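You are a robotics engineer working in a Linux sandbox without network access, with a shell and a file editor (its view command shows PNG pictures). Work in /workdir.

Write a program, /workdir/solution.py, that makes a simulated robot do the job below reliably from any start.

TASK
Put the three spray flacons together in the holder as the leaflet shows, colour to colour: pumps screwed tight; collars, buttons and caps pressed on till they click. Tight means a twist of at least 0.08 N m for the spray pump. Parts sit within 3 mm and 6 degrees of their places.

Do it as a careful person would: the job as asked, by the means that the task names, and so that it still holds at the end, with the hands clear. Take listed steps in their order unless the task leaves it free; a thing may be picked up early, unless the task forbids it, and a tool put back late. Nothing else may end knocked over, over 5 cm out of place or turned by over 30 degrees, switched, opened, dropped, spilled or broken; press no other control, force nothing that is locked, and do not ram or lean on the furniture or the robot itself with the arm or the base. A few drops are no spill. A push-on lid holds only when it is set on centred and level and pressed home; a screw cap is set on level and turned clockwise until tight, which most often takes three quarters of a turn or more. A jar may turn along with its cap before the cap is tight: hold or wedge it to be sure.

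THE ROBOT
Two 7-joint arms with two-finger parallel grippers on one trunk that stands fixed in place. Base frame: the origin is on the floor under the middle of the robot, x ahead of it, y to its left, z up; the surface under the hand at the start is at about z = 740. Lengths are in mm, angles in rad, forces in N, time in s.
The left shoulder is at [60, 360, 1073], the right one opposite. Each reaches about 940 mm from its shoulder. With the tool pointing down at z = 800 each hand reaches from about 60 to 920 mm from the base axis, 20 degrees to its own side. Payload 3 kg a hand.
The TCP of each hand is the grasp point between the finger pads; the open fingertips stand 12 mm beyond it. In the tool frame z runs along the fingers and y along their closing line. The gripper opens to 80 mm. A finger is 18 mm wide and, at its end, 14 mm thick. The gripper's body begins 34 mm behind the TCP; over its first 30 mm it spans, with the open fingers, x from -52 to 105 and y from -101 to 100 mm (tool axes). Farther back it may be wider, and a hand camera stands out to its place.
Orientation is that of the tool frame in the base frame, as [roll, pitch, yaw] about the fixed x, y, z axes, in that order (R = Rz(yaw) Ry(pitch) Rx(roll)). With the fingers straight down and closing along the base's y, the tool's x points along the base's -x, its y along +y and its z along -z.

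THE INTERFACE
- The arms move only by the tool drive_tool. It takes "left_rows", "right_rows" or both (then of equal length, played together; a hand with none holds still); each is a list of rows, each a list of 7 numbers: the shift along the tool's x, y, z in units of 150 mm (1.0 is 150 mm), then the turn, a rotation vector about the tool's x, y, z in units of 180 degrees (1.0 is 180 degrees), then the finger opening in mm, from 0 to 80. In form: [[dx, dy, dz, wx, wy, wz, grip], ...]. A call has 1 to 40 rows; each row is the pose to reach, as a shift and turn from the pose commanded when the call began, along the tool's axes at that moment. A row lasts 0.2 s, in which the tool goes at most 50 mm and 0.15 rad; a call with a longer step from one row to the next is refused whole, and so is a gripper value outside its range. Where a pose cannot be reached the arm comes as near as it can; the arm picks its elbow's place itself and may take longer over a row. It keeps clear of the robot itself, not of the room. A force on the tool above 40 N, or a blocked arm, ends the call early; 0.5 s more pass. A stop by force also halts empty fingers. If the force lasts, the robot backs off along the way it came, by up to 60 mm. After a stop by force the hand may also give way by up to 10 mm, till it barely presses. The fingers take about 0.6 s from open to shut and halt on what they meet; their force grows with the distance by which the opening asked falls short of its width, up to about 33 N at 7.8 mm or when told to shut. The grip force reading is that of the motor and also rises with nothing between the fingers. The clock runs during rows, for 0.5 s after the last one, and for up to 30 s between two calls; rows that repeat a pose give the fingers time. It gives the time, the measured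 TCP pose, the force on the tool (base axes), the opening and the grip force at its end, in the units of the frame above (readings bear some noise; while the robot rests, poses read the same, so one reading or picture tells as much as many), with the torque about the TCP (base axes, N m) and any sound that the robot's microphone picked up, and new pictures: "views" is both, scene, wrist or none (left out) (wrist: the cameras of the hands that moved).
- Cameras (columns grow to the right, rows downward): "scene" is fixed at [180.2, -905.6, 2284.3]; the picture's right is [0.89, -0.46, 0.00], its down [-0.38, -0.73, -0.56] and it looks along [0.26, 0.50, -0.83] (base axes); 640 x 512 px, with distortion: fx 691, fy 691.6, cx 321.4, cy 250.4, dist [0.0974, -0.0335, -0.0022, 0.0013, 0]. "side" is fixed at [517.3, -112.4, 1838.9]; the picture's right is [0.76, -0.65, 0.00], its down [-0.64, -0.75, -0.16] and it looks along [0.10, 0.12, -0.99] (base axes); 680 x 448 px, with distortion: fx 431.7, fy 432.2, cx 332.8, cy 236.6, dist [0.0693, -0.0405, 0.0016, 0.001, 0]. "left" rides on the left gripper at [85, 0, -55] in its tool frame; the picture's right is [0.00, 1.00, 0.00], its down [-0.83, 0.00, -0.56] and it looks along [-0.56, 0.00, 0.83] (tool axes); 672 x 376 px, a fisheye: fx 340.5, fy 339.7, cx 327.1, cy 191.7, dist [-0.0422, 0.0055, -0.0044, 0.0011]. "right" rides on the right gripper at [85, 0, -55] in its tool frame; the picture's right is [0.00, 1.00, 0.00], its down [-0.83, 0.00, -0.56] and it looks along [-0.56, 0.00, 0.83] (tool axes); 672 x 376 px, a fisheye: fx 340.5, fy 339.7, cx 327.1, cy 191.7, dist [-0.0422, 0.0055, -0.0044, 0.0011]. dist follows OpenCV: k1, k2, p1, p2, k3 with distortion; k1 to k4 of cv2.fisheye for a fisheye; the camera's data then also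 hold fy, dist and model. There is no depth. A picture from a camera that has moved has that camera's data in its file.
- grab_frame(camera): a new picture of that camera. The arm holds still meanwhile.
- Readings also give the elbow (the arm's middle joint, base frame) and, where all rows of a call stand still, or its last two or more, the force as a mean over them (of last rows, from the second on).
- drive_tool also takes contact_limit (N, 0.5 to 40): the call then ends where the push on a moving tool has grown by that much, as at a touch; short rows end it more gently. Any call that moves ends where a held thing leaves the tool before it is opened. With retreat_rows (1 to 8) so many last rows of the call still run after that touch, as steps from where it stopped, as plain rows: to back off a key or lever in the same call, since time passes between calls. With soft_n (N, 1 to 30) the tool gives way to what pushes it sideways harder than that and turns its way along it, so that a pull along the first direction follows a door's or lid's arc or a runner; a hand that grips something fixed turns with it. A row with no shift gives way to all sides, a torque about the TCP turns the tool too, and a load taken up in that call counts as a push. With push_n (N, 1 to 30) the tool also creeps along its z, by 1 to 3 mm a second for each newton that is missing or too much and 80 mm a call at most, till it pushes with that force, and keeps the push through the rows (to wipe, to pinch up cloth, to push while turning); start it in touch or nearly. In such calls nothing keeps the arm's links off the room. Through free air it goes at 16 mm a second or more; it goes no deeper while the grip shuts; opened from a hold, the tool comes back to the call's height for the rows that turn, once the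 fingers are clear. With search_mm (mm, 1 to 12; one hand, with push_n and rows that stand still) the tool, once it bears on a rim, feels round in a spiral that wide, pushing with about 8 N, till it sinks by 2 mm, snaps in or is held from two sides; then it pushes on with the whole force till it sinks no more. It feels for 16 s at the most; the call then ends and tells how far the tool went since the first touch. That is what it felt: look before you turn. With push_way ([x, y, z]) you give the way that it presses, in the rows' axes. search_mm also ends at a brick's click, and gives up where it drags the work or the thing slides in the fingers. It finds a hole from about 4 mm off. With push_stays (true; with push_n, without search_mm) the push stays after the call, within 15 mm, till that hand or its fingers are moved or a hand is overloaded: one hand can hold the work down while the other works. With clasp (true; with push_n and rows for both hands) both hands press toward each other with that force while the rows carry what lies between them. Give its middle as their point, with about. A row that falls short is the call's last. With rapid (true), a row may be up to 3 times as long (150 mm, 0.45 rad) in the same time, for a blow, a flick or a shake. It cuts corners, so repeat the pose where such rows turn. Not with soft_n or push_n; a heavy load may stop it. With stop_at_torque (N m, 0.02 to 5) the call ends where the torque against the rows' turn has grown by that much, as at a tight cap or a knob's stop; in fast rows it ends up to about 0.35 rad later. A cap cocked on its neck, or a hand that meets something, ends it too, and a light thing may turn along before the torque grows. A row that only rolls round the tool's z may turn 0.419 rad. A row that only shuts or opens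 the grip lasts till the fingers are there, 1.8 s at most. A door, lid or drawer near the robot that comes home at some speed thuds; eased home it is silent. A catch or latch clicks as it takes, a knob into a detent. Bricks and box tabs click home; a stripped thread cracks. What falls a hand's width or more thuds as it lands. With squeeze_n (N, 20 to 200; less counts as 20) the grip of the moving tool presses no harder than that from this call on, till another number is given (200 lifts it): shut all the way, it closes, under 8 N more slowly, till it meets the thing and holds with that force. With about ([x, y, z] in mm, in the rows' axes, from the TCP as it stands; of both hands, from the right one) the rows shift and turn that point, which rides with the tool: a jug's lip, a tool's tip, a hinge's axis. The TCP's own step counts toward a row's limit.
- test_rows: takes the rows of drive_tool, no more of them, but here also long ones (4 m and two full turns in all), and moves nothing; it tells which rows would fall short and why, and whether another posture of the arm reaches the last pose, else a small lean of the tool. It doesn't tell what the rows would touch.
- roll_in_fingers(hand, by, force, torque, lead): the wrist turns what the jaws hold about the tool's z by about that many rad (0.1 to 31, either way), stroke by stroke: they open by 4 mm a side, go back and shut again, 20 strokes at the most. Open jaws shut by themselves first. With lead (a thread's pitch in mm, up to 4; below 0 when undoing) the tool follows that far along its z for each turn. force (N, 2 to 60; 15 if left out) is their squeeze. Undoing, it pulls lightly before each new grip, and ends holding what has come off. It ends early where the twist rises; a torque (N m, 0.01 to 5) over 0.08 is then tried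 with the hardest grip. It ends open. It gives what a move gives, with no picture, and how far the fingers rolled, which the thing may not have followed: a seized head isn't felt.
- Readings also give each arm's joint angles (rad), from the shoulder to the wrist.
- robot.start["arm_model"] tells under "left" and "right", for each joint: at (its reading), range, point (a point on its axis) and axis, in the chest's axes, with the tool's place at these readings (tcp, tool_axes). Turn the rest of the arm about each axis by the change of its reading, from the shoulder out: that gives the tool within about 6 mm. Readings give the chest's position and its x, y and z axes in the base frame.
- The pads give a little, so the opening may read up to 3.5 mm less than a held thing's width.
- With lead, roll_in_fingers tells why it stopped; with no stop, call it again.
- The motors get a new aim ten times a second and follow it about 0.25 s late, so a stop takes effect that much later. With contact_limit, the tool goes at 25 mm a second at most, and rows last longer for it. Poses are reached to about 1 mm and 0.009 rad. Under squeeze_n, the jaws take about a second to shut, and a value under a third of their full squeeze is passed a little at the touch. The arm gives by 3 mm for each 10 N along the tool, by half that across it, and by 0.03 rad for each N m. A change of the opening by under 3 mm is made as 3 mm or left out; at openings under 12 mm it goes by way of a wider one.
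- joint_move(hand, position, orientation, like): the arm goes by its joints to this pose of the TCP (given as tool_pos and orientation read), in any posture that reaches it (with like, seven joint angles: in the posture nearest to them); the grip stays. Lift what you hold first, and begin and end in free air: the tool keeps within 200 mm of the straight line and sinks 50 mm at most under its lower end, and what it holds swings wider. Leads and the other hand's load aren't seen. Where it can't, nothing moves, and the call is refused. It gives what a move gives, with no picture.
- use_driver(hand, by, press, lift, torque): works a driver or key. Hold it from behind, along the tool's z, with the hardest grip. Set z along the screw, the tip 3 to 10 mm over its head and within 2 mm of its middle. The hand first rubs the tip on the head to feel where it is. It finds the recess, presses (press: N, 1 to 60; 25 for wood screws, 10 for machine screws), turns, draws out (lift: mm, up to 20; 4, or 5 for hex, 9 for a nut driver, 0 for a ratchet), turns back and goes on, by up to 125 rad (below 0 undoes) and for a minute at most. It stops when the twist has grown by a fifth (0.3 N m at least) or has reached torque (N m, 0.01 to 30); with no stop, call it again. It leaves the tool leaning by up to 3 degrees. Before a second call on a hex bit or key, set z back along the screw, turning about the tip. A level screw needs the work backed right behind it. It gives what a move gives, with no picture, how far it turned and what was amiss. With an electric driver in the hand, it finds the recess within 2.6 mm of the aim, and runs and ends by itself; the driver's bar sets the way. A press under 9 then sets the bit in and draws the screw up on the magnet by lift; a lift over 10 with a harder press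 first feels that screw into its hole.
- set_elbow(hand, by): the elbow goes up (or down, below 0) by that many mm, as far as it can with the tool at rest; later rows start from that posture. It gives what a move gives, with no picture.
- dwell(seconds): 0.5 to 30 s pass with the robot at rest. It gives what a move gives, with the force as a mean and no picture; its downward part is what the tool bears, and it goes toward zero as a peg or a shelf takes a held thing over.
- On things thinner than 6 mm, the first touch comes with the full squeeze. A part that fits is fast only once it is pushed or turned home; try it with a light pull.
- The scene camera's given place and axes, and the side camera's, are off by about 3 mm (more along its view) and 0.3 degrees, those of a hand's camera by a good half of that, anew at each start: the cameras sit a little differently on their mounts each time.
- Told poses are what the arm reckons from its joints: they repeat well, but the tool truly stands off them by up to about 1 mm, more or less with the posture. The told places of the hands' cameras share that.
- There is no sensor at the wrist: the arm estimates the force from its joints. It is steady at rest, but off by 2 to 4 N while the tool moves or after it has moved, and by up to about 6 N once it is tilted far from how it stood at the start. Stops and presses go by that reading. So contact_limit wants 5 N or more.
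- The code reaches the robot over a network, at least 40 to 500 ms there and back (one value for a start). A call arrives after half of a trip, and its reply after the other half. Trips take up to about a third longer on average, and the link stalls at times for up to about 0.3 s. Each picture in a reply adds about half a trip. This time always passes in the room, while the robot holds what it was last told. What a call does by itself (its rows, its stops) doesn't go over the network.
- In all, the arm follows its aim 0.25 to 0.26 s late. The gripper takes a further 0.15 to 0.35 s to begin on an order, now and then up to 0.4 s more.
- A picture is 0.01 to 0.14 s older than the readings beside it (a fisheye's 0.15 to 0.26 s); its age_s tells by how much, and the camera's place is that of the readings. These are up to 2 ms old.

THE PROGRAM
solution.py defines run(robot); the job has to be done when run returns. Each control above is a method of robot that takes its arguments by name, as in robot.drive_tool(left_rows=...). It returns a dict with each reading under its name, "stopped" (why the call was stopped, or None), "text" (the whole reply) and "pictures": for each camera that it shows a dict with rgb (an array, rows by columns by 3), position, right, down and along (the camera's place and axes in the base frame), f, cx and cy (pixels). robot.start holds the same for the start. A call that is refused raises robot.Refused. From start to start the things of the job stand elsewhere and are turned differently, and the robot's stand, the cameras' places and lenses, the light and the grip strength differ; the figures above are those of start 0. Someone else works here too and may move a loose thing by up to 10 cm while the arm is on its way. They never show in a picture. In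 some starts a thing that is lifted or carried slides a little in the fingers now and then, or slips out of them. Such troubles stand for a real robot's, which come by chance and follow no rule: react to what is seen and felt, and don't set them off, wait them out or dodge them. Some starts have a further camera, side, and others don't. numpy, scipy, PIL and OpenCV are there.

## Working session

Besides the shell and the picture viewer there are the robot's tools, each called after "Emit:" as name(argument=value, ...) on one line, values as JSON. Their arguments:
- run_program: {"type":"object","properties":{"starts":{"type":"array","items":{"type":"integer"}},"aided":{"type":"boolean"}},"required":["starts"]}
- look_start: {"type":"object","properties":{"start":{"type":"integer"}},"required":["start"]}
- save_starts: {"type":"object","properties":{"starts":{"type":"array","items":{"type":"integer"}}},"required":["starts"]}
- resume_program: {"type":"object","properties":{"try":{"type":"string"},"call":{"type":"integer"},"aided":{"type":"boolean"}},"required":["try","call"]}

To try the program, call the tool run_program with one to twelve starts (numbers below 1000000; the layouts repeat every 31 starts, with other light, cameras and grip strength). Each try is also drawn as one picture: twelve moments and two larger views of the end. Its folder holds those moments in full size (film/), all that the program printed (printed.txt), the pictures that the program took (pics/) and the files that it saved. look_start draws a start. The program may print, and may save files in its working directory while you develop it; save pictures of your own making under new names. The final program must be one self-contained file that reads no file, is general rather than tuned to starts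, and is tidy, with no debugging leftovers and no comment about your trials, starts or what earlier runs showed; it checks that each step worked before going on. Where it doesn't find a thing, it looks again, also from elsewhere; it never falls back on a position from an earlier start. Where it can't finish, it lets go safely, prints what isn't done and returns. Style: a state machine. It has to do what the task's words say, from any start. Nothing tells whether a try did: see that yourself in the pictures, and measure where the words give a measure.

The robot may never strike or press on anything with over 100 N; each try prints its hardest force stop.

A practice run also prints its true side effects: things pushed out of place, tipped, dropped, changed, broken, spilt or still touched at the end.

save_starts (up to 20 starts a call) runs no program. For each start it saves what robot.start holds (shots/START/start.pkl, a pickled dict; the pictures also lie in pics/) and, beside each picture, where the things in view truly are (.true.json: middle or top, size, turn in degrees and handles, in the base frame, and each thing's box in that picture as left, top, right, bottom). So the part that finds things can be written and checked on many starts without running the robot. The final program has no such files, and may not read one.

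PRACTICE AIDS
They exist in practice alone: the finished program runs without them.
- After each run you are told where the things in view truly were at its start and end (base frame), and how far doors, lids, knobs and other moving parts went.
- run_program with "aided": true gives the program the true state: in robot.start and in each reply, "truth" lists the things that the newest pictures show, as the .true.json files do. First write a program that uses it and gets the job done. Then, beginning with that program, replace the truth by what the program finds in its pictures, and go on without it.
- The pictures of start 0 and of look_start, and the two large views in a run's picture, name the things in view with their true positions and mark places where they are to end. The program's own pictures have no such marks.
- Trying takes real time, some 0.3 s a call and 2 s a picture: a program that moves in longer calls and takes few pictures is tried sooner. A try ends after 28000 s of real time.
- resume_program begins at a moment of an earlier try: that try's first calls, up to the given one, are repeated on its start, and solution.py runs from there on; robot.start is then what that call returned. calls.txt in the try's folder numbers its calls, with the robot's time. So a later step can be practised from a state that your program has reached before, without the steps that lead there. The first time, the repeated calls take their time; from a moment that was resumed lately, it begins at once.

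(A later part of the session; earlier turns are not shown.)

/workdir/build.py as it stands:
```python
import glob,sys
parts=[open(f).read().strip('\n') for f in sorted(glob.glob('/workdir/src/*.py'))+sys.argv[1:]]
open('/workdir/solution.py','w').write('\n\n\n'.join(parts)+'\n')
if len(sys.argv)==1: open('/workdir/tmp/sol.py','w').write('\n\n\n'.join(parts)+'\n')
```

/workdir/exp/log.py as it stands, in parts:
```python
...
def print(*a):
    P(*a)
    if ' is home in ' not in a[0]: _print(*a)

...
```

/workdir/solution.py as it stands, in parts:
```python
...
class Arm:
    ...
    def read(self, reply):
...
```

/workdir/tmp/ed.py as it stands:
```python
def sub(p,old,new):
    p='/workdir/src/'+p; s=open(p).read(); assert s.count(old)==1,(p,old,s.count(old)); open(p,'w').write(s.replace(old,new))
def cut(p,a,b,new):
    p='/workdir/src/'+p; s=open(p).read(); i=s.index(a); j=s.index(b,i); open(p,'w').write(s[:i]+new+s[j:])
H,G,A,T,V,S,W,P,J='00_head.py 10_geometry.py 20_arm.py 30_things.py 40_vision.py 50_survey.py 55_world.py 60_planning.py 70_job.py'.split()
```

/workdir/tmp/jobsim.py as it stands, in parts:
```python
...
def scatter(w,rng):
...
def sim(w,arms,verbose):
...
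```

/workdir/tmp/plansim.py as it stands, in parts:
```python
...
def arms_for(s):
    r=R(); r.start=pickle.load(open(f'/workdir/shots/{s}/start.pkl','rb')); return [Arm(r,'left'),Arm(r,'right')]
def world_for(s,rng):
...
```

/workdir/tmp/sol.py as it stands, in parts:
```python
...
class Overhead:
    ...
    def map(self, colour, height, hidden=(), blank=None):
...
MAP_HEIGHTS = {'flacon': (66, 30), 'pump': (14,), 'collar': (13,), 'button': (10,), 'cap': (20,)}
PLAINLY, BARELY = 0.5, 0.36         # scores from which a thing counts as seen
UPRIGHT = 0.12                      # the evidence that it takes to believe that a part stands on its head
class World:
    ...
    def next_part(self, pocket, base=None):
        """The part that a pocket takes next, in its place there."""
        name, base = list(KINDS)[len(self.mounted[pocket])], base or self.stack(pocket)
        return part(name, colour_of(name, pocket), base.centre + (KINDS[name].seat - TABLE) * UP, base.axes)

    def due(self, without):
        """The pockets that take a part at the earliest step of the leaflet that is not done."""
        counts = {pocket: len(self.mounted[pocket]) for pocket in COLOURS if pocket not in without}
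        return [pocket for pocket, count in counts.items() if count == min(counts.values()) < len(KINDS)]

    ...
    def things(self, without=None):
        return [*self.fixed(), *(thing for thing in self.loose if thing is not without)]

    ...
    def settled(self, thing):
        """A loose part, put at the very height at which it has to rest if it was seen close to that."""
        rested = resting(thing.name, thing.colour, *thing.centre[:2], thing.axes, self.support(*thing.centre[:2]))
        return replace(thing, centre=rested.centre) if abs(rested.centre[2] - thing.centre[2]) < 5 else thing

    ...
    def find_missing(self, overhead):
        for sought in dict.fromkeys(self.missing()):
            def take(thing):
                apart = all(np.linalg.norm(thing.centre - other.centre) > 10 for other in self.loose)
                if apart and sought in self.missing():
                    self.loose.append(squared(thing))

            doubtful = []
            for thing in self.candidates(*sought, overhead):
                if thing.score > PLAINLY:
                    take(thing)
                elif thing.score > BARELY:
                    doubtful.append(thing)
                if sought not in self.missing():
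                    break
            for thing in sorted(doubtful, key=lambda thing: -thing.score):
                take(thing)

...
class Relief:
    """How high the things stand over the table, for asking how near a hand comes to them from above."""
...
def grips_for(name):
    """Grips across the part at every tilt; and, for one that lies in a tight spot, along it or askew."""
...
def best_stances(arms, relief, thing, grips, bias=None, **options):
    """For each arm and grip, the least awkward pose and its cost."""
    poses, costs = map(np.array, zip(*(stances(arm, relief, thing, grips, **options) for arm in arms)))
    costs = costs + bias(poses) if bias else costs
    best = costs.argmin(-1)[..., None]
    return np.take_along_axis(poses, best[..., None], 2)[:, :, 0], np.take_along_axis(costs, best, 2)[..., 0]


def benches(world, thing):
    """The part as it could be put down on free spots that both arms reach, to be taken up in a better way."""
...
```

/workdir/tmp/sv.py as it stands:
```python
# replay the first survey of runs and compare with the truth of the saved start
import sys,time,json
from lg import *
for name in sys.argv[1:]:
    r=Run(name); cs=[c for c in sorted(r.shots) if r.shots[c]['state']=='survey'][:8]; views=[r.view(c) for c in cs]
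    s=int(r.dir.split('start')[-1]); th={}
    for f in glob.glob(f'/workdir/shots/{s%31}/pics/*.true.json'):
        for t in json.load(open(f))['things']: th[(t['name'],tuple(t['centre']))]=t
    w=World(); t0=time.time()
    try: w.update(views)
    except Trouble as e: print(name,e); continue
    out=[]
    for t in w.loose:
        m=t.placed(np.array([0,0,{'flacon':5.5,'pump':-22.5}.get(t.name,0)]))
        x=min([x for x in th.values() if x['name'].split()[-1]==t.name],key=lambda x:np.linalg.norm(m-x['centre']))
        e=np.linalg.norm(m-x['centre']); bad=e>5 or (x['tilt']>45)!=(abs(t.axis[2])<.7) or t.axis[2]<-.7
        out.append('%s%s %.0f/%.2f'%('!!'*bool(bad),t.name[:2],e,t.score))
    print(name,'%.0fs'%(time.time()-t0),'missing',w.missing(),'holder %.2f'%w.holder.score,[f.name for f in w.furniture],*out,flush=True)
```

```bash
cd /workdir/tmp && cat > e4.py <<'EOF'
from ed import *
sub(W,"""PLAINLY, BARELY = 0.5, 0.36         # scores from which a thing counts as seen""","""SURELY, PLAINLY, BARELY = 0.72, 0.5, 0.36       # scores from which a thing counts as seen""")
sub(W,"""                if thing.score > PLAINLY:
                    take(thing)
                elif""","""                if thing.score > (PLAINLY if thing.name == 'pump' else SURELY):
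                    take(thing)
                elif""")
EOF
python e4.py && cd .. && python build.py && cd tmp && export OMP_NUM_THREADS=1 OPENBLAS_NUM_THREADS=1; (python sv.py 020_start21 020_start28 020_start3 019_start0 > p1.txt 2>&1 & timeout 500 python jobsim.py -r $(seq 100 108) > p2.txt 2>&1; wait); cat p1.txt p2.txt
```

```text
020_start21 12s missing [] holder 0.66 ['leaflet', 'tray', 'tray', 'rack'] fl 2/0.84 fl 2/0.79 fl 2/0.77 pu 1/0.57 pu 2/0.58 pu 2/0.54 co 2/0.88 co 2/0.89 co 2/0.91 bu 3/0.95 bu 3/0.92 bu 2/0.87 ca 2/0.80 ca 3/0.83 ca 1/0.90
020_start28 13s missing [] holder 0.68 ['leaflet', 'tray', 'tray', 'rack'] fl 1/0.88 fl 2/0.76 fl 1/0.79 pu 2/0.61 pu 1/0.61 pu 2/0.61 co 1/0.90 co 1/0.90 co 1/0.71 bu 2/0.86 bu 1/0.96 bu 1/0.96 ca 1/0.88 ca 1/0.63 ca 2/0.83
020_start3 11s missing [] holder 0.60 ['leaflet', 'tray', 'tray', 'rack'] fl 1/0.84 fl 1/0.84 fl 2/0.84 pu 1/0.71 pu 2/0.60 pu 1/0.52 co 2/0.85 co 2/0.84 co 2/0.83 bu 2/0.91 bu 2/0.94 bu 1/0.93 ca 2/0.71 ca 2/0.77 ca 1/0.68
019_start0 9s missing [] holder 0.68 ['leaflet', 'tray', 'tray', 'rack'] fl 1/0.83 fl 2/0.79 fl 2/0.85 pu 3/0.76 pu 2/0.70 pu 2/0.61 co 3/0.87 co 3/0.83 co 4/0.81 bu 4/0.84 bu 3/0.92 bu 4/0.79 ca 3/0.85 ca 4/0.66 ca 3/0.72
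100 flL3 flL3 !!![('green flacon', array([651., 290., 761.]), array([  1., -10.,   0.]))] 6s
101 flL0 flL0 flL0 puL0 (l180,0) !!![('white pump', array([721., 500., 757.]), array([-0., 10., -2.])), ('white pump', array([719., 404., 757.]), array([ 7.,  7., -2.]))] 5s
102 flL0 flL0 flL0 puL0 (l180,0) !!![('white pump', array([860., 630., 751.]), array([-5.,  9., -2.])), ('white pump', array([732., 438., 757.]), array([ 9., -4., -2.]))] 4s
103 flL1 flL0 flL0 puL0 (l135,12) puL0 (l180,0) !!![('white pump', array([780., 393., 757.]), array([-2., 10., -2.]))] 5s
104 flL0 flL0 flL0 puL0 (l180,0) puL0 (l180,0) puL0 (l180,0) coR3 coR1 !!![('gold collar', array([ 869., -253.,  748.]), array([ -0.,  -0., -10.]))] 11s
105 flL0 flL2 flL2 !!![('white pump', array([889., 479., 751.]), array([-6.,  8., -2.])), ('white pump', array([771., 305., 757.]), array([ 6., -8., -2.])), ('white pump', array([849., 196., 751.]), array([-10.,   0.,  -2.]))] 2s
106 flL1 flL9> flR5 flL0 puL0 (r180,0) puL0 (l180,0) !!![('white pump', array([827., 218., 757.]), array([ 7., -7., -2.]))] 5s
107 flR1 flL0 flL2 puL2 (r90,24) puL0 (r180,0) puL0 (r180,0) coR2 coL10> coL4 coR14> coL5 buR1 buR6 !!![('black button', array([ 734., -362.,  753.]), array([ -0.,  -0., -10.]))] 26s
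108 flL2 flL0 flL0 puL1 (l90,24) puL0 (l180,0) puL0 (l180,0) coL1 coR1 coL9> coR4 buL12> buL7 buR14> buR7 buR14> buR7 caR11> caL3 caR0 caR0 29s
```

```bash
cd /workdir && awk -F'[][ ]' '$2>=200 && $2<=300' runs/020_start3/log.txt | grep -v "^\[[0-9]* [0-9]*\]     [lr] " | cut -c1-190 | head -50; cd tmp; cat > q11.py <<'EOF'
from jobsim import *
np.set_printoptions(precision=1)
for s in map(int,sys.argv[1:]):
    rng=np.random.default_rng(s); w=world_for(s%31,rng); scatter(w,rng); arms=arms_for(s%31)
    print(s,sim(w,arms,False)[-1])
    seat=w.next_part(w.due(set())[0])
    for t in [t for t in w.loose if str(t)==str(seat)]:
        g=grips_for(t.name); rel=Relief(w.things(t)); th=np.round(np.degrees(np.arctan2(g.axes[:,0,2],-g.axes[:,2,2]))).astype(int); straight=np.abs(g.axes[:,1,1])>.999
        def rng_(thing,**o):
            c=best_stances(arms,rel,thing,g,**o)[1]; return [sorted(set(th[np.isfinite(x)&straight].tolist())) for x in c],int(np.isfinite(c[:,~straight]).sum())
        print('  pick',*rng_(w.settled(t))); print('  seat',seat.centre,*rng_(seat))
        b=benches(w,t); print('  benches',len(b),{tuple(x.centre[:2]) for x in b}); print('  any bench',sorted({k for x in b for l in rng_(x)[0] for k in l}))
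        break
EOF
python q11.py 100 101 103 104 107
```

```text
[201 484]   holder [774.   12.3 740.2] 92.9 sc0.60 moved [ 0.2  0.2 -0.1]  ERR[-0.   0.3  0.2] tilt0
[201 484]   seen white pump [768.5  12.5 817. ] ax[0. 0. 1.] sc0.65 ce0.12 moved [-0.5  0.9 -5.6]  ERR[ 0.5  0.5 -0.5] tilt0
[201 484]   HEIGHT -1.12
[201 484] The white pump is home in the green pocket.
[201 484]   plan left (861.7 377.8 821.2 | -0 12) -> (765.2 87.0 827.3 | -27 12) w20 cost 0.2  0.9s
[201 484] APPROACH blue white pump j3 0.4
[205 491]   seen white pump [861.8 378.6 811.4] ax[0. 0. 1.] sc0.65 ce0.12 moved [ 0.1  0.8 -0.7]  ERR[ 0.8  0.6 -1.1] tilt0
[205 491]   plan left (861.8 378.6 820.5 | -1 12) -> (765.2 87.0 827.3 | -27 12) w20 cost 0.2  0.9s
[205 491] PICK blue white pump j3 0.2
[211 506] AIM blue white pump j3 0.3
[215 512] TROUBLE aim 215: the white pump is not between the fingers.
[215 512] RECOVER blue white pump j3 0.4
[216 515] SURVEY blue white pump j3 0.4
[236 547]   update 5s missing [] holder [773.7  11.4 739.5] 93 0.52
[236 547]   plan left (862.5 377.3 821.3 | -1 12) -> (764.7 86.1 826.6 | -12 12) w20 cost 0.2  0.9s
[236 547] APPROACH blue white pump j3 0.3
[242 565]   seen white pump [862.5 377.8 811.7] ax[0. 0. 1.] sc0.60 ce0.12 moved [-0.1  0.5 -0.5]  ERR[ 0.5 -0.2 -0.8] tilt0
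[242 565]   plan left (862.5 377.8 820.8 | -1 12) -> (764.7 86.1 826.6 | -12 12) w20 cost 0.2  0.9s
[242 565] PICK blue white pump j3 0.1
[248 581] AIM blue white pump j3 0.2
[252 587]   holder [774.1  12.3 739.9] 93.1 sc0.55 moved [0.4 0.8 0.4]  ERR[ 0.1  0.3 -0.1] tilt0
[252 587]   in hand white pump [ 1.6 -0.1  9.2] ax[-0.2   0.   -0.98] sc0.35 ce0.12 shift [-0.3 -0.1  0.2] turn [ 0.  -0.5 -0. ]
[252 587]   placing (764.7 86.9 827.3 | -12 12) goal [764.9  86.8 818. ] base-pocket [-0.1 -0.1]
[252 587] MOUNT blue white pump j3 0.2
[258 602] TIGHTEN blue white pump j3 0.2
[258 602]   stroke left (765.0 86.9 823.1 | 33 0) 180.0
[263 609]   holder [773.6  12.2 739.6] 93.2 sc0.62 moved [-0.5 -0.  -0.3]  ERR[-0.4  0.2 -0.4] tilt0
[263 609]   seen white pump [763.8  86.9 823.1] ax[0. 0. 1.] sc0.85 ce0.12 moved [-1.3  0.3  0.2]  ERR[-0.2  0.9 -0.4] tilt0
[263 609]   HEIGHT 5.48
[284 674]   holder [773.6  12.3 739.4] 93.1 sc0.62 moved [ 0.1  0.  -0.2]  ERR[-0.4  0.3 -0.6] tilt0
[284 674]   seen white pump [764.4  87.1 816.7] ax[0. 0. 1.] sc0.94 ce0.12 moved [ 0.6  0.1 -6.3]  ERR[ 0.4  0.1 -0.8] tilt0
[284 674]   HEIGHT -0.69
[284 674] The white pump is home in the blue pocket.
[284 674]   plan right (812.3 -330.0 760.8 | 120 -6) -> (773.6 -65.7 825.4 | 108 -6) w24 cost 0.5  1.1s
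[284 674] APPROACH red gold collar j3 0.4
[291 690]   seen gold collar [ 811.6 -326.2  753.3] ax[0. 0. 1.] sc0.80 ce0.35 moved [0.8 1.2 0.5]  ERR[ 0.6 -0.2 -0.7] tilt0
[291 690]   plan right (813.1 -328.8 761.3 | 120 -6) -> (773.6 -65.7 825.4 | 108 -6) w24 cost 0.5  1.0s
[291 690] PICK red gold collar j3 0.2
[297 704] AIM red gold collar j3 0.2
100 !!![('green flacon', array([651.4, 290.2, 761. ]), array([ 1. , -9.9,  0. ]))]
  pick [[], []] 36
  seat [738.9 -49.  778. ] [[0, 6, 12, 18], [-18, -12, -6, 0, 6, 12, 18]] 14
  benches 81 {(np.float64(635.0), np.float64(-37.5)), (np.float64(537.5), np.float64(22.5)), (np.float64(537.5), np.float64(-90.0))}
  any bench [-138, -132, -126, -120, -114, -108, -102, -96, -90, -84, -78, -72, -66, -60, -54, -48, -42, -36, -30, -24, -18, -12, -6, 0, 6, 12, 18, 24, 30, 36, 42, 48, 54, 60, 66, 72, 78, 84, 90, 96, 102, 108, 114, 120]
101 !!![('white pump', array([720.6, 499.6, 756.6]), array([-0.3,  9.9, -1.6])), ('white pump', array([719. , 404. , 756.6]), array([ 6.9,  7. , -1.6]))]
  pick [[], []] 0
  seat [637.3  19.6 818. ] [[-60, -54, -48, -42, -36, -30, -24, -18, -12, -6, 0, 6, 12, 18, 24, 30, 36, 42, 48], [-60, -54, -48, -42, -36, -30, -24, -18, -12, -6, 0, 6, 12, 18, 24, 30, 36, 42, 48, 54, 60]] 0
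  benches 27 {(np.float64(740.0), np.float64(-157.5)), (np.float64(562.5), np.float64(165.0)), (np.float64(647.5), np.float64(237.5))}
  any bench [-126, -120, -114, -108, -102, -96, -90, -84, -78, -72, -66, 54, 60, 66, 72, 78, 84, 90, 96, 102, 108, 114, 120, 126]
103 !!![('white pump', array([779.7, 393.1, 756.6]), array([-2. ,  9.7, -1.6]))]
  pick [[], []] 0
  seat [712.9 -10.  818. ] [[-60, -54, -48, -42, -36, -30, -24, -18, -12, -6, 0, 6, 12, 18, 24, 30, 36, 42], [-60, -54, -48, -42, -36, -30, -24, -18, -12, -6, 0, 6, 12, 18, 24, 30, 36, 42, 48, 54, 60]] 0
  benches 27 {(np.float64(587.5), np.float64(95.0)), (np.float64(670.0), np.float64(330.0)), (np.float64(635.0), np.float64(195.0))}
  any bench [-126, -120, -114, -108, -102, -96, -90, -84, -78, -72, 54, 60, 66, 72, 78, 84, 90, 96, 102, 108, 114, 120, 126]
104 !!![('gold collar', array([ 869.2, -253.1,  748. ]), array([ -0.,  -0., -10.]))]
  pick [[], [-168, -162, -156, 144, 150, 156, 162, 168]] 0
  seat [639.7 122.7 818. ] [[-60, -54, -48, -42, -36, -30, -24, -18, -12, -6, 0, 6, 12, 18, 24, 30, 36, 42, 48, 54, 60], [-60, -54, -48, -42, -36, -30, -24, -18, -12, -6, 0, 6, 12, 18, 24, 30, 36, 42, 48]] 0
  benches 30 {(np.float64(570.0), np.float64(-32.5)), (np.float64(620.0), np.float64(-142.5)), (np.float64(680.0), np.float64(-30.0))}
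  any bench [-138, -132, -126, -120, -114, -108, -102, -96, -90, -84, -78, -72, -66, -60, -54, -48, -42, -36, -30, -24, -18, -12, -6, 0, 6, 12, 18, 24, 30, 42, 48, 54, 60, 66, 72, 78, 84, 90, 96, 102, 108, 114, 120]
107 !!![('black button', array([ 734.4, -361.9,  752.8]), array([ -0.,  -0., -10.]))]
  pick [[], [-180, -174, 174]] 0
  seat [678.2 -51.6 836. ] [[-60, -54, -48, -42, -36, -30, -24, -18, -12, -6, 0, 6, 12, 18, 24, 30, 36, 42, 48, 54, 60], [-60, -54, -48, -42, -36, -30, -24, -18, -12, -6, 0, 6, 12, 18, 24, 30, 36, 42, 48, 54, 60]] 0
  benches 30 {(np.float64(565.0), np.float64(97.5)), (np.float64(567.5), np.float64(-15.0)), (np.float64(565.0), np.float64(-125.0))}
  any bench [-132, -126, -120, -114, -108, -102, -96, -90, -84, -78, -72, -66, -60, -42, -36, -30, -24, -18, -12, -6, 0, 6, 12, 18, 24, 30, 48, 54, 60, 66, 72, 78, 84, 90, 96, 102, 108, 114, 120]
```

```bash
cd /workdir && python build.py exp/log.py && python -c "import ast;ast.parse(open('solution.py').read())"
```

```text
(no output)
```

Emit:
run_program(starts=[1,2,4,5,6,7,8,9,12,22], aided=true)

```text
start 1: the program ran to its end; ended at 1101 s after 497 calls; force stops 0; side effects: none; picture: runs/022_start1/film.png
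truly, at the start (base frame, mm): flacon holder middle [701.0, 140.0, 753.0], turned -135.0 degrees; red flacon middle [608.0, 508.0, 783.0], turned -165.0 degrees; green flacon middle [729.0, 553.0, 783.0], turned 134.0 degrees; blue flacon middle [645.0, 405.0, 783.0], turned -165.0 degrees; spray pump middle [795.0, 542.0, 790.0], turned -96.0 degrees; gold collar middle [714.0, -234.0, 754.0], turned -141.0 degrees; black push button middle [585.0, -116.0, 753.0], turned -78.0 degrees; red flacon cap middle [811.0, -230.0, 761.0], turned -176.0 degrees; spray pump middle [788.0, 472.0, 790.0], turned -96.0 degrees; gold collar middle [837.0, -297.0, 754.0], turned -104.0 degrees; black push button middle [720.0, -159.0, 753.0], turned 11.0 degrees; green flacon cap middle [689.0, -102.0, 761.0], turned -3.0 degrees; spray pump middle [781.0, 403.0, 790.0], turned -96.0 degrees; gold collar middle [804.0, -117.0, 754.0], turned -118.0 degrees; black push button middle [828.0, -42.0, 747.0], turned 68.0 degrees; blue flacon cap middle [697.0, -312.0, 761.0], turned 40.0 degrees
truly, at the end (base frame, mm): flacon holder middle [702.0, 141.0, 753.0], turned -135.0 degrees; red flacon middle [759.0, 191.0, 783.0], turned 45.0 degrees; green flacon middle [706.0, 137.0, 783.0], turned 45.0 degrees; blue flacon middle [653.0, 85.0, 783.0], turned 45.0 degrees; spray pump middle [653.0, 85.0, 795.0], turned 127.0 degrees; gold collar middle [759.0, 191.0, 818.0], turned -81.0 degrees; black push button middle [759.0, 191.0, 836.0], turned -47.0 degrees; red flacon cap middle [759.0, 191.0, 829.0], turned 91.0 degrees; spray pump middle [706.0, 137.0, 795.0], turned 128.0 degrees; gold collar middle [653.0, 85.0, 818.0], turned 16.0 degrees; black push button middle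 [706.0, 137.0, 836.0], turned -52.0 degrees; green flacon cap middle [706.0, 137.0, 829.0], turned 134.0 degrees; spray pump middle [759.0, 191.0, 795.0], turned 126.0 degrees; gold collar middle [706.0, 137.0, 818.0], turned -107.0 degrees; black push button middle [653.0, 85.0, 836.0], turned 156.0 degrees; blue flacon cap middle [653.0, 85.0, 829.0], turned -77.0 degrees
All three flacons are put together.

start 2: the program ran to its end; ended at 1013 s after 501 calls; force stops 1, the hardest at 40 N; side effects: none; picture: runs/022_start2/film.png
truly, at the start (base frame, mm): flacon holder middle [764.0, 50.0, 753.0], turned 113.0 degrees; red flacon middle [753.0, 417.0, 783.0], turned 153.0 degrees; green flacon middle [688.0, 421.0, 783.0], turned -62.0 degrees; blue flacon middle [559.0, 228.0, 777.0], turned -38.0 degrees; spray pump middle [819.0, 410.0, 790.0], turned -98.0 degrees; gold collar middle [686.0, -241.0, 754.0], turned -26.0 degrees; black push button middle [648.0, -168.0, 753.0], turned 6.0 degrees; red flacon cap middle [806.0, -311.0, 761.0], turned 146.0 degrees; spray pump middle [809.0, 340.0, 790.0], turned -98.0 degrees; gold collar middle [551.0, -316.0, 748.0], turned 167.0 degrees; black push button middle [724.0, -243.0, 753.0], turned -136.0 degrees; green flacon cap middle [584.0, -449.0, 755.0], turned -126.0 degrees; spray pump middle [800.0, 271.0, 790.0], turned -98.0 degrees; gold collar middle [595.0, -224.0, 754.0], turned 95.0 degrees; black push button middle [826.0, -387.0, 753.0], turned 123.0 degrees; blue flacon cap middle [719.0, -139.0, 754.0], turned 75.0 degrees
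truly, at the end (base frame, mm): flacon holder middle [765.0, 50.0, 753.0], turned 113.0 degrees; red flacon middle [790.0, -20.0, 783.0], turned 114.0 degrees; green flacon middle [760.0, 48.0, 783.0], turned -67.0 degrees; blue flacon middle [731.0, 117.0, 783.0], turned -67.0 degrees; spray pump middle [731.0, 117.0, 795.0], turned 133.0 degrees; gold collar middle [731.0, 117.0, 818.0], turned -111.0 degrees; black push button middle [790.0, -20.0, 836.0], turned 77.0 degrees; red flacon cap middle [790.0, -20.0, 829.0], turned -111.0 degrees; spray pump middle [760.0, 48.0, 795.0], turned 150.0 degrees; gold collar middle [790.0, -20.0, 818.0], turned -10.0 degrees; black push button middle [760.0, 48.0, 836.0], turned 145.0 degrees; green flacon cap middle [760.0, 48.0, 829.0], turned 84.0 degrees; spray pump middle [790.0, -20.0, 795.0], turned -10.0 degrees; gold collar middle [760.0, 48.0, 818.0], turned -89.0 degrees; black push button middle [731.0, 117.0, 836.0], turned 175.0 degrees; blue flacon cap middle [731.0, 117.0, 829.0], turned 82.0 degrees
All three flacons are put together.

start 4: the program ran to its end; ended at 1187 s after 539 calls; force stops 0; side effects: none; picture: runs/022_start4/film.png
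truly, at the start (base frame, mm): flacon holder middle [772.0, -24.0, 753.0], turned -96.0 degrees; red flacon middle [771.0, 249.0, 783.0], turned -43.0 degrees; green flacon middle [709.0, 369.0, 783.0], turned -155.0 degrees; blue flacon middle [783.0, 345.0, 783.0], turned 108.0 degrees; spray pump middle [856.0, 348.0, 790.0], turned -88.0 degrees; gold collar middle [632.0, -371.0, 754.0], turned -24.0 degrees; black push button middle [903.0, -206.0, 747.0], turned -89.0 degrees; red flacon cap middle [847.0, -423.0, 761.0], turned 119.0 degrees; spray pump middle [858.0, 278.0, 790.0], turned -88.0 degrees; gold collar middle [601.0, -288.0, 748.0], turned -126.0 degrees; black push button middle [689.0, -474.0, 747.0], turned 114.0 degrees; green flacon cap middle [677.0, -226.0, 761.0], turned 33.0 degrees; spray pump middle [860.0, 208.0, 790.0], turned -88.0 degrees; gold collar middle [754.0, -433.0, 754.0], turned -164.0 degrees; black push button middle [788.0, -328.0, 753.0], turned -104.0 degrees; blue flacon cap middle [763.0, -251.0, 761.0], turned -79.0 degrees
truly, at the end (base frame, mm): flacon holder middle [772.0, -24.0, 753.0], turned -96.0 degrees; red flacon middle [786.0, 50.0, 783.0], turned -97.0 degrees; green flacon middle [777.0, -24.0, 783.0], turned -97.0 degrees; blue flacon middle [769.0, -99.0, 783.0], turned 84.0 degrees; spray pump middle [786.0, 50.0, 795.0], turned -110.0 degrees; gold collar middle [777.0, -24.0, 818.0], turned 135.0 degrees; black push button middle [769.0, -99.0, 836.0], turned -155.0 degrees; red flacon cap middle [786.0, 50.0, 829.0], turned 142.0 degrees; spray pump middle [777.0, -24.0, 795.0], turned -110.0 degrees; gold collar middle [786.0, 50.0, 818.0], turned 71.0 degrees; black push button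 middle [786.0, 50.0, 836.0], turned 47.0 degrees; green flacon cap middle [777.0, -24.0, 829.0], turned -169.0 degrees; spray pump middle [769.0, -99.0, 795.0], turned -80.0 degrees; gold collar middle [769.0, -99.0, 818.0], turned 115.0 degrees; black push button middle [777.0, -24.0, 836.0], turned -81.0 degrees; blue flacon cap middle [769.0, -99.0, 830.0], turned 107.0 degrees
TROUBLE approach 482: the blue cap is not where it was.
All three flacons are put together.

start 5: the program ran to its end; ended at 1271 s after 579 calls; force stops 0; side effects: none; picture: runs/022_start5/film.png
truly, at the start (base frame, mm): flacon holder middle [741.0, 145.0, 753.0], turned -135.0 degrees; red flacon middle [746.0, 457.0, 783.0], turned -12.0 degrees; green flacon middle [628.0, 427.0, 783.0], turned -62.0 degrees; blue flacon middle [624.0, 527.0, 783.0], turned 13.0 degrees; spray pump middle [817.0, 550.0, 790.0], turned -102.0 degrees; gold collar middle [547.0, -253.0, 748.0], turned -57.0 degrees; black push button middle [841.0, -163.0, 753.0], turned 60.0 degrees; red flacon cap middle [549.0, -45.0, 755.0], turned -93.0 degrees; spray pump middle [802.0, 482.0, 790.0], turned -102.0 degrees; gold collar middle [760.0, -118.0, 754.0], turned 46.0 degrees; black push button middle [827.0, -112.0, 753.0], turned -115.0 degrees; green flacon cap middle [738.0, -178.0, 761.0], turned -73.0 degrees; spray pump middle [786.0, 414.0, 790.0], turned -102.0 degrees; gold collar middle [548.0, -195.0, 748.0], turned -140.0 degrees; black push button middle [601.0, -45.0, 747.0], turned 162.0 degrees; blue flacon cap middle [782.0, -56.0, 761.0], turned -155.0 degrees
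truly, at the end (base frame, mm): flacon holder middle [733.0, 139.0, 753.0], turned -135.0 degrees; red flacon middle [790.0, 188.0, 783.0], turned -136.0 degrees; green flacon middle [737.0, 136.0, 783.0], turned -135.0 degrees; blue flacon middle [603.0, 32.0, 763.0], turned 120.0 degrees; spray pump middle [817.0, 550.0, 790.0], turned -102.0 degrees; gold collar middle [547.0, -253.0, 748.0], turned -57.0 degrees; black push button middle [841.0, -163.0, 753.0], turned 60.0 degrees; red flacon cap middle [549.0, -45.0, 755.0], turned -93.0 degrees; spray pump middle [802.0, 482.0, 790.0], turned -102.0 degrees; gold collar middle [760.0, -118.0, 754.0], turned 46.0 degrees; black push button middle [827.0, -112.0, 753.0], turned -115.0 degrees; green flacon cap middle [738.0, -178.0, 761.0], turned -73.0 degrees; spray pump middle [786.0, 414.0, 790.0], turned -102.0 degrees; gold collar middle [548.0, -195.0, 748.0], turned -140.0 degrees; black push button middle [601.0, -45.0, 747.0], turned 162.0 degrees; blue flacon cap middle [782.0, -56.0, 761.0], turned -155.0 degrees
TROUBLE aim 82: the left hand was stopped (stopped in row 5 (left hand): the held thing left the tool; the commanded pose is now the measured one).
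TROUBLE mount 160: the blue flacon does not go on to its seat.
TROUBLE mount 230: the blue flacon does not go on to its seat.
TROUBLE mount 298: the blue flacon does not go on to its seat.
TROUBLE mount 367: the blue flacon does not go on to its seat.
TROUBLE mount 435: the blue flacon does not go on to its seat.
TROUBLE mount 503: the blue flacon does not go on to its seat.
TROUBLE mount 572: the blue flacon does not go on to its seat.
Not done: flacon (blue pocket), pump (red pocket), pump (green pocket), pump (blue pocket), collar (red pocket), collar (green pocket), collar (blue pocket), button (red pocket), button (green pocket), button (blue pocket), cap (red pocket), cap (green pocket), cap (blue pocket).

start 6: the program ran to its end; ended at 1038 s after 467 calls; force stops 0; side effects: none; picture: runs/022_start6/film.png
truly, at the start (base frame, mm): flacon holder middle [712.0, -11.0, 753.0], turned 142.0 degrees; red flacon middle [740.0, 317.0, 783.0], turned 96.0 degrees; green flacon middle [621.0, 340.0, 783.0], turned 126.0 degrees; blue flacon middle [657.0, 185.0, 783.0], turned -44.0 degrees; spray pump middle [802.0, 329.0, 790.0], turned -89.0 degrees; gold collar middle [544.0, -268.0, 748.0], turned 142.0 degrees; black push button middle [836.0, -171.0, 746.0], turned 172.0 degrees; red flacon cap middle [810.0, -331.0, 761.0], turned -167.0 degrees; spray pump middle [803.0, 259.0, 790.0], turned -89.0 degrees; gold collar middle [641.0, -437.0, 754.0], turned -69.0 degrees; black push button middle [855.0, -218.0, 747.0], turned -71.0 degrees; green flacon cap middle [589.0, -332.0, 761.0], turned -71.0 degrees; spray pump middle [804.0, 189.0, 790.0], turned -89.0 degrees; gold collar middle [734.0, -418.0, 754.0], turned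 25.0 degrees; black push button middle [800.0, -472.0, 747.0], turned 82.0 degrees; blue flacon cap middle [731.0, -266.0, 761.0], turned 120.0 degrees
truly, at the end (base frame, mm): flacon holder middle [712.0, -11.0, 753.0], turned 142.0 degrees; red flacon middle [769.0, -61.0, 783.0], turned 142.0 degrees; green flacon middle [710.0, -15.0, 783.0], turned 142.0 degrees; blue flacon middle [650.0, 31.0, 783.0], turned -39.0 degrees; spray pump middle [769.0, -61.0, 795.0], turned -35.0 degrees; gold collar middle [769.0, -61.0, 818.0], turned -78.0 degrees; black push button middle [836.0, -171.0, 746.0], turned 172.0 degrees; red flacon cap middle [769.0, -61.0, 829.0], turned -96.0 degrees; spray pump middle [710.0, -15.0, 795.0], turned 124.0 degrees; gold collar middle [710.0, -15.0, 818.0], turned 82.0 degrees; black push button middle [710.0, -15.0, 836.0], turned -51.0 degrees; green flacon cap middle [710.0, -15.0, 829.0], turned -154.0 degrees; spray pump middle [650.0, 31.0, 795.0], turned 140.0 degrees; gold collar middle [650.0, 31.0, 818.0], turned 105.0 degrees; black push button middle [769.0, -61.0, 836.0], turned -1.0 degrees; blue flacon cap middle [733.0, -264.0, 761.0], turned 36.0 degrees
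TROUBLE choose 360: no button that is due is to be seen where a hand can take it.
TROUBLE choose 382: no button that is due is to be seen where a hand can take it.
TROUBLE choose 400: no button that is due is to be seen where a hand can take it.
Not done: button (blue pocket), cap (blue pocket).

start 7: the program ran to its end; ended at 1202 s after 497 calls; force stops 0; side effects: none; picture: runs/022_start7/film.png
truly, at the start (base frame, mm): flacon holder middle [734.0, -50.0, 753.0], turned -78.0 degrees; red flacon middle [861.0, 100.0, 777.0], turned 84.0 degrees; green flacon middle [634.0, 238.0, 783.0], turned 70.0 degrees; blue flacon middle [710.0, 269.0, 783.0], turned -84.0 degrees; spray pump middle [778.0, 305.0, 790.0], turned -90.0 degrees; gold collar middle [822.0, -227.0, 748.0], turned 2.0 degrees; black push button middle [727.0, -524.0, 747.0], turned 0.0 degrees; red flacon cap middle [715.0, -266.0, 761.0], turned 11.0 degrees; spray pump middle [778.0, 235.0, 790.0], turned -90.0 degrees; gold collar middle [602.0, -364.0, 754.0], turned 135.0 degrees; black push button middle [759.0, -522.0, 747.0], turned -71.0 degrees; green flacon cap middle [705.0, -394.0, 761.0], turned 44.0 degrees; spray pump middle [778.0, 165.0, 790.0], turned -90.0 degrees; gold collar middle [645.0, -311.0, 754.0], turned -28.0 degrees; black push button middle [665.0, -413.0, 753.0], turned -101.0 degrees; blue flacon cap middle [780.0, -479.0, 761.0], turned -175.0 degrees
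truly, at the end (base frame, mm): flacon holder middle [734.0, -50.0, 753.0], turned -79.0 degrees; red flacon middle [725.0, 25.0, 783.0], turned 101.0 degrees; green flacon middle [739.0, -49.0, 783.0], turned 101.0 degrees; blue flacon middle [754.0, -123.0, 783.0], turned -79.0 degrees; spray pump middle [739.0, -49.0, 795.0], turned -97.0 degrees; gold collar middle [725.0, 25.0, 818.0], turned -61.0 degrees; black push button middle [739.0, -49.0, 836.0], turned -52.0 degrees; red flacon cap middle [725.0, 25.0, 829.0], turned 131.0 degrees; spray pump middle [754.0, -123.0, 795.0], turned -6.0 degrees; gold collar middle [754.0, -123.0, 818.0], turned 175.0 degrees; black push button middle [725.0, 25.0, 836.0], turned -150.0 degrees; green flacon cap middle [739.0, -49.0, 829.0], turned 41.0 degrees; spray pump middle [725.0, 25.0, 795.0], turned -169.0 degrees; gold collar middle [739.0, -49.0, 818.0], turned 90.0 degrees; black push button middle [754.0, -123.0, 836.0], turned -109.0 degrees; blue flacon cap middle [754.0, -123.0, 829.0], turned -79.0 degrees
TROUBLE approach 428: the green cap is not where it was.
All three flacons are put together.

start 8: the program ran to its end; ended at 1048 s after 505 calls; force stops 0; side effects: none; picture: runs/022_start8/film.png
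truly, at the start (base frame, mm): flacon holder middle [698.0, 64.0, 753.0], turned 40.0 degrees; red flacon middle [652.0, 465.0, 783.0], turned 88.0 degrees; green flacon middle [612.0, 366.0, 783.0], turned -90.0 degrees; blue flacon middle [604.0, 258.0, 777.0], turned -27.0 degrees; spray pump middle [794.0, 501.0, 790.0], turned -91.0 degrees; gold collar middle [749.0, -236.0, 754.0], turned -95.0 degrees; black push button middle [645.0, -367.0, 747.0], turned -91.0 degrees; red flacon cap middle [694.0, -334.0, 761.0], turned 179.0 degrees; spray pump middle [792.0, 431.0, 790.0], turned -91.0 degrees; gold collar middle [624.0, -291.0, 754.0], turned 19.0 degrees; black push button middle [862.0, -209.0, 747.0], turned -40.0 degrees; green flacon cap middle [799.0, -62.0, 755.0], turned 49.0 degrees; spray pump middle [790.0, 361.0, 790.0], turned -91.0 degrees; gold collar middle [636.0, -111.0, 754.0], turned 15.0 degrees; black push button middle [659.0, -260.0, 753.0], turned -19.0 degrees; blue flacon cap middle [731.0, -187.0, 761.0], turned -95.0 degrees
truly, at the end (base frame, mm): flacon holder middle [699.0, 64.0, 753.0], turned 40.0 degrees; red flacon middle [638.0, 20.0, 783.0], turned 40.0 degrees; green flacon middle [696.0, 68.0, 783.0], turned -141.0 degrees; blue flacon middle [754.0, 116.0, 783.0], turned -140.0 degrees; spray pump middle [638.0, 20.0, 795.0], turned 141.0 degrees; gold collar middle [638.0, 20.0, 818.0], turned -123.0 degrees; black push button middle [638.0, 20.0, 836.0], turned -141.0 degrees; red flacon cap middle [638.0, 20.0, 829.0], turned -67.0 degrees; spray pump middle [696.0, 68.0, 795.0], turned 139.0 degrees; gold collar middle [754.0, 116.0, 818.0], turned -40.0 degrees; black push button middle [696.0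, 68.0, 836.0], turned -46.0 degrees; green flacon cap middle [696.0, 68.0, 829.0], turned -85.0 degrees; spray pump middle [754.0, 116.0, 795.0], turned 127.0 degrees; gold collar middle [696.0, 68.0, 818.0], turned 86.0 degrees; black push button middle [754.0, 116.0, 836.0], turned -144.0 degrees; blue flacon cap middle [754.0, 116.0, 829.0], turned -95.0 degrees
All three flacons are put together.

start 9: the program ran to its end; ended at 1205 s after 524 calls; force stops 0; side effects: none; picture: runs/022_start9/film.png
truly, at the start (base frame, mm): flacon holder middle [668.0, 145.0, 753.0], turned 123.0 degrees; red flacon middle [709.0, 509.0, 783.0], turned 135.0 degrees; green flacon middle [670.0, 426.0, 783.0], turned 4.0 degrees; blue flacon middle [647.0, 353.0, 783.0], turned -32.0 degrees; spray pump middle [774.0, 544.0, 790.0], turned -75.0 degrees; gold collar middle [635.0, -279.0, 754.0], turned -137.0 degrees; black push button middle [611.0, -138.0, 753.0], turned -130.0 degrees; red flacon cap middle [706.0, -26.0, 755.0], turned 13.0 degrees; spray pump middle [792.0, 476.0, 790.0], turned -75.0 degrees; gold collar middle [740.0, -289.0, 754.0], turned 33.0 degrees; black push button middle [596.0, -280.0, 753.0], turned 71.0 degrees; green flacon cap middle [677.0, -179.0, 761.0], turned -115.0 degrees; spray pump middle [810.0, 409.0, 790.0], turned -75.0 degrees; gold collar middle [545.0, -215.0, 748.0], turned -103.0 degrees; black push button middle [546.0, -59.0, 747.0], turned 170.0 degrees; blue flacon cap middle [833.0, -27.0, 755.0], turned 0.0 degrees
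truly, at the end (base frame, mm): flacon holder middle [668.0, 145.0, 753.0], turned 123.0 degrees; red flacon middle [705.0, 79.0, 783.0], turned 123.0 degrees; green flacon middle [664.0, 142.0, 783.0], turned -57.0 degrees; blue flacon middle [624.0, 205.0, 783.0], turned -57.0 degrees; spray pump middle [705.0, 79.0, 795.0], turned 166.0 degrees; gold collar middle [664.0, 142.0, 818.0], turned -15.0 degrees; black push button middle [624.0, 205.0, 836.0], turned -97.0 degrees; red flacon cap middle [705.0, 79.0, 829.0], turned -87.0 degrees; spray pump middle [664.0, 142.0, 795.0], turned 153.0 degrees; gold collar middle [624.0, 205.0, 818.0], turned -7.0 degrees; green flacon cap middle [664.0, 142.0, 829.0], turned 15.0 degrees; spray pump middle [624.0, 205.0, 795.0], turned 167.0 degrees; blue flacon cap middle [624.0, 205.0, 829.0], turned 46.0 degrees
All three flacons are put together.

start 12: the program ran to its end; ended at 1123 s after 485 calls; force stops 0; side effects: none; picture: runs/022_start12/film.png
truly, at the start (base frame, mm): flacon holder middle [714.0, -54.0, 753.0], turned -113.0 degrees; red flacon middle [728.0, 255.0, 783.0], turned -82.0 degrees; green flacon middle [797.0, 324.0, 783.0], turned -59.0 degrees; blue flacon middle [762.0, 400.0, 783.0], turned 98.0 degrees; spray pump middle [824.0, 415.0, 790.0], turned -73.0 degrees; gold collar middle [702.0, -222.0, 754.0], turned 149.0 degrees; black push button middle [838.0, -281.0, 753.0], turned -12.0 degrees; red flacon cap middle [747.0, -290.0, 761.0], turned -86.0 degrees; spray pump middle [845.0, 348.0, 790.0], turned -73.0 degrees; gold collar middle [767.0, -437.0, 754.0], turned 153.0 degrees; black push button middle [733.0, -336.0, 753.0], turned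 -100.0 degrees; green flacon cap middle [949.0, -340.0, 755.0], turned 22.0 degrees; spray pump middle [866.0, 282.0, 790.0], turned -73.0 degrees; gold collar middle [594.0, -320.0, 748.0], turned -12.0 degrees; black push button middle [873.0, -233.0, 753.0], turned 119.0 degrees; blue flacon cap middle [656.0, -422.0, 761.0], turned -65.0 degrees
truly, at the end (base frame, mm): flacon holder middle [716.0, -53.0, 753.0], turned -113.0 degrees; red flacon middle [750.0, 14.0, 783.0], turned -113.0 degrees; green flacon middle [721.0, -55.0, 783.0], turned -113.0 degrees; blue flacon middle [692.0, -124.0, 783.0], turned 67.0 degrees; spray pump middle [750.0, 14.0, 795.0], turned -110.0 degrees; gold collar middle [721.0, -55.0, 818.0], turned 144.0 degrees; black push button middle [721.0, -55.0, 836.0], turned 9.0 degrees; red flacon cap middle [750.0, 14.0, 829.0], turned 125.0 degrees; spray pump middle [721.0, -55.0, 795.0], turned -111.0 degrees; gold collar middle [692.0, -124.0, 818.0], turned 87.0 degrees; black push button middle [750.0, 14.0, 836.0], turned 177.0 degrees; green flacon cap middle [721.0, -55.0, 829.0], turned 113.0 degrees; spray pump middle [692.0, -124.0, 795.0], turned -128.0 degrees; gold collar middle [750.0, 14.0, 818.0], turned 141.0 degrees; black push button middle [692.0, -124.0, 836.0], turned -39.0 degrees; blue flacon cap middle [692.0, -124.0, 829.0], turned -70.0 degrees
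All three flacons are put together.

start 22: the program ran to its end; ended at 1248 s after 581 calls; force stops 0; side effects: none; picture: runs/022_start22/film.png
truly, at the start (base frame, mm): flacon holder middle [806.0, 79.0, 753.0], turned 146.0 degrees; red flacon middle [595.0, 244.0, 777.0], turned 155.0 degrees; green flacon middle [750.0, 411.0, 783.0], turned -100.0 degrees; blue flacon middle [689.0, 351.0, 783.0], turned -137.0 degrees; spray pump middle [834.0, 403.0, 790.0], turned -88.0 degrees; gold collar middle [732.0, -369.0, 748.0], turned 35.0 degrees; black push button middle [715.0, -122.0, 753.0], turned 80.0 degrees; red flacon cap middle [775.0, -228.0, 761.0], turned 29.0 degrees; spray pump middle [836.0, 333.0, 790.0], turned -88.0 degrees; gold collar middle [878.0, -169.0, 754.0], turned -158.0 degrees; black push button middle [663.0, -112.0, 753.0], turned 59.0 degrees; green flacon cap middle [690.0, -284.0, 761.0], turned 175.0 degrees; spray pump middle [839.0, 264.0, 790.0], turned -88.0 degrees; gold collar middle [883.0, -246.0, 754.0], turned -145.0 degrees; black push button middle [651.0, -268.0, 753.0], turned -133.0 degrees; blue flacon cap middle [601.0, -191.0, 755.0], turned -85.0 degrees
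truly, at the end (base frame, mm): flacon holder middle [806.0, 79.0, 753.0], turned 146.0 degrees; red flacon middle [866.0, 33.0, 783.0], turned -34.0 degrees; green flacon middle [804.0, 75.0, 783.0], turned -34.0 degrees; blue flacon middle [742.0, 117.0, 783.0], turned 146.0 degrees; spray pump middle [866.0, 33.0, 795.0], turned -20.0 degrees; gold collar middle [866.0, 33.0, 818.0], turned -52.0 degrees; black push button middle [742.0, 117.0, 836.0], turned -15.0 degrees; red flacon cap middle [866.0, 33.0, 829.0], turned -172.0 degrees; spray pump middle [804.0, 75.0, 795.0], turned -109.0 degrees; gold collar middle [804.0, 75.0, 818.0], turned -109.0 degrees; black push button middle [804.0, 75.0, 836.0], turned 84.0 degrees; green flacon cap middle [804.0, 75.0, 829.0], turned 115.0 degrees; spray pump middle [742.0, 117.0, 795.0], turned -107.0 degrees; gold collar middle [742.0, 117.0, 818.0], turned -107.0 degrees; black push button middle [866.0, 33.0, 836.0], turned -136.0 degrees; blue flacon cap middle [742.0, 117.0, 829.0], turned 82.0 degrees
TROUBLE tighten 164: the white pump is not where it was.
All three flacons are put together.
```

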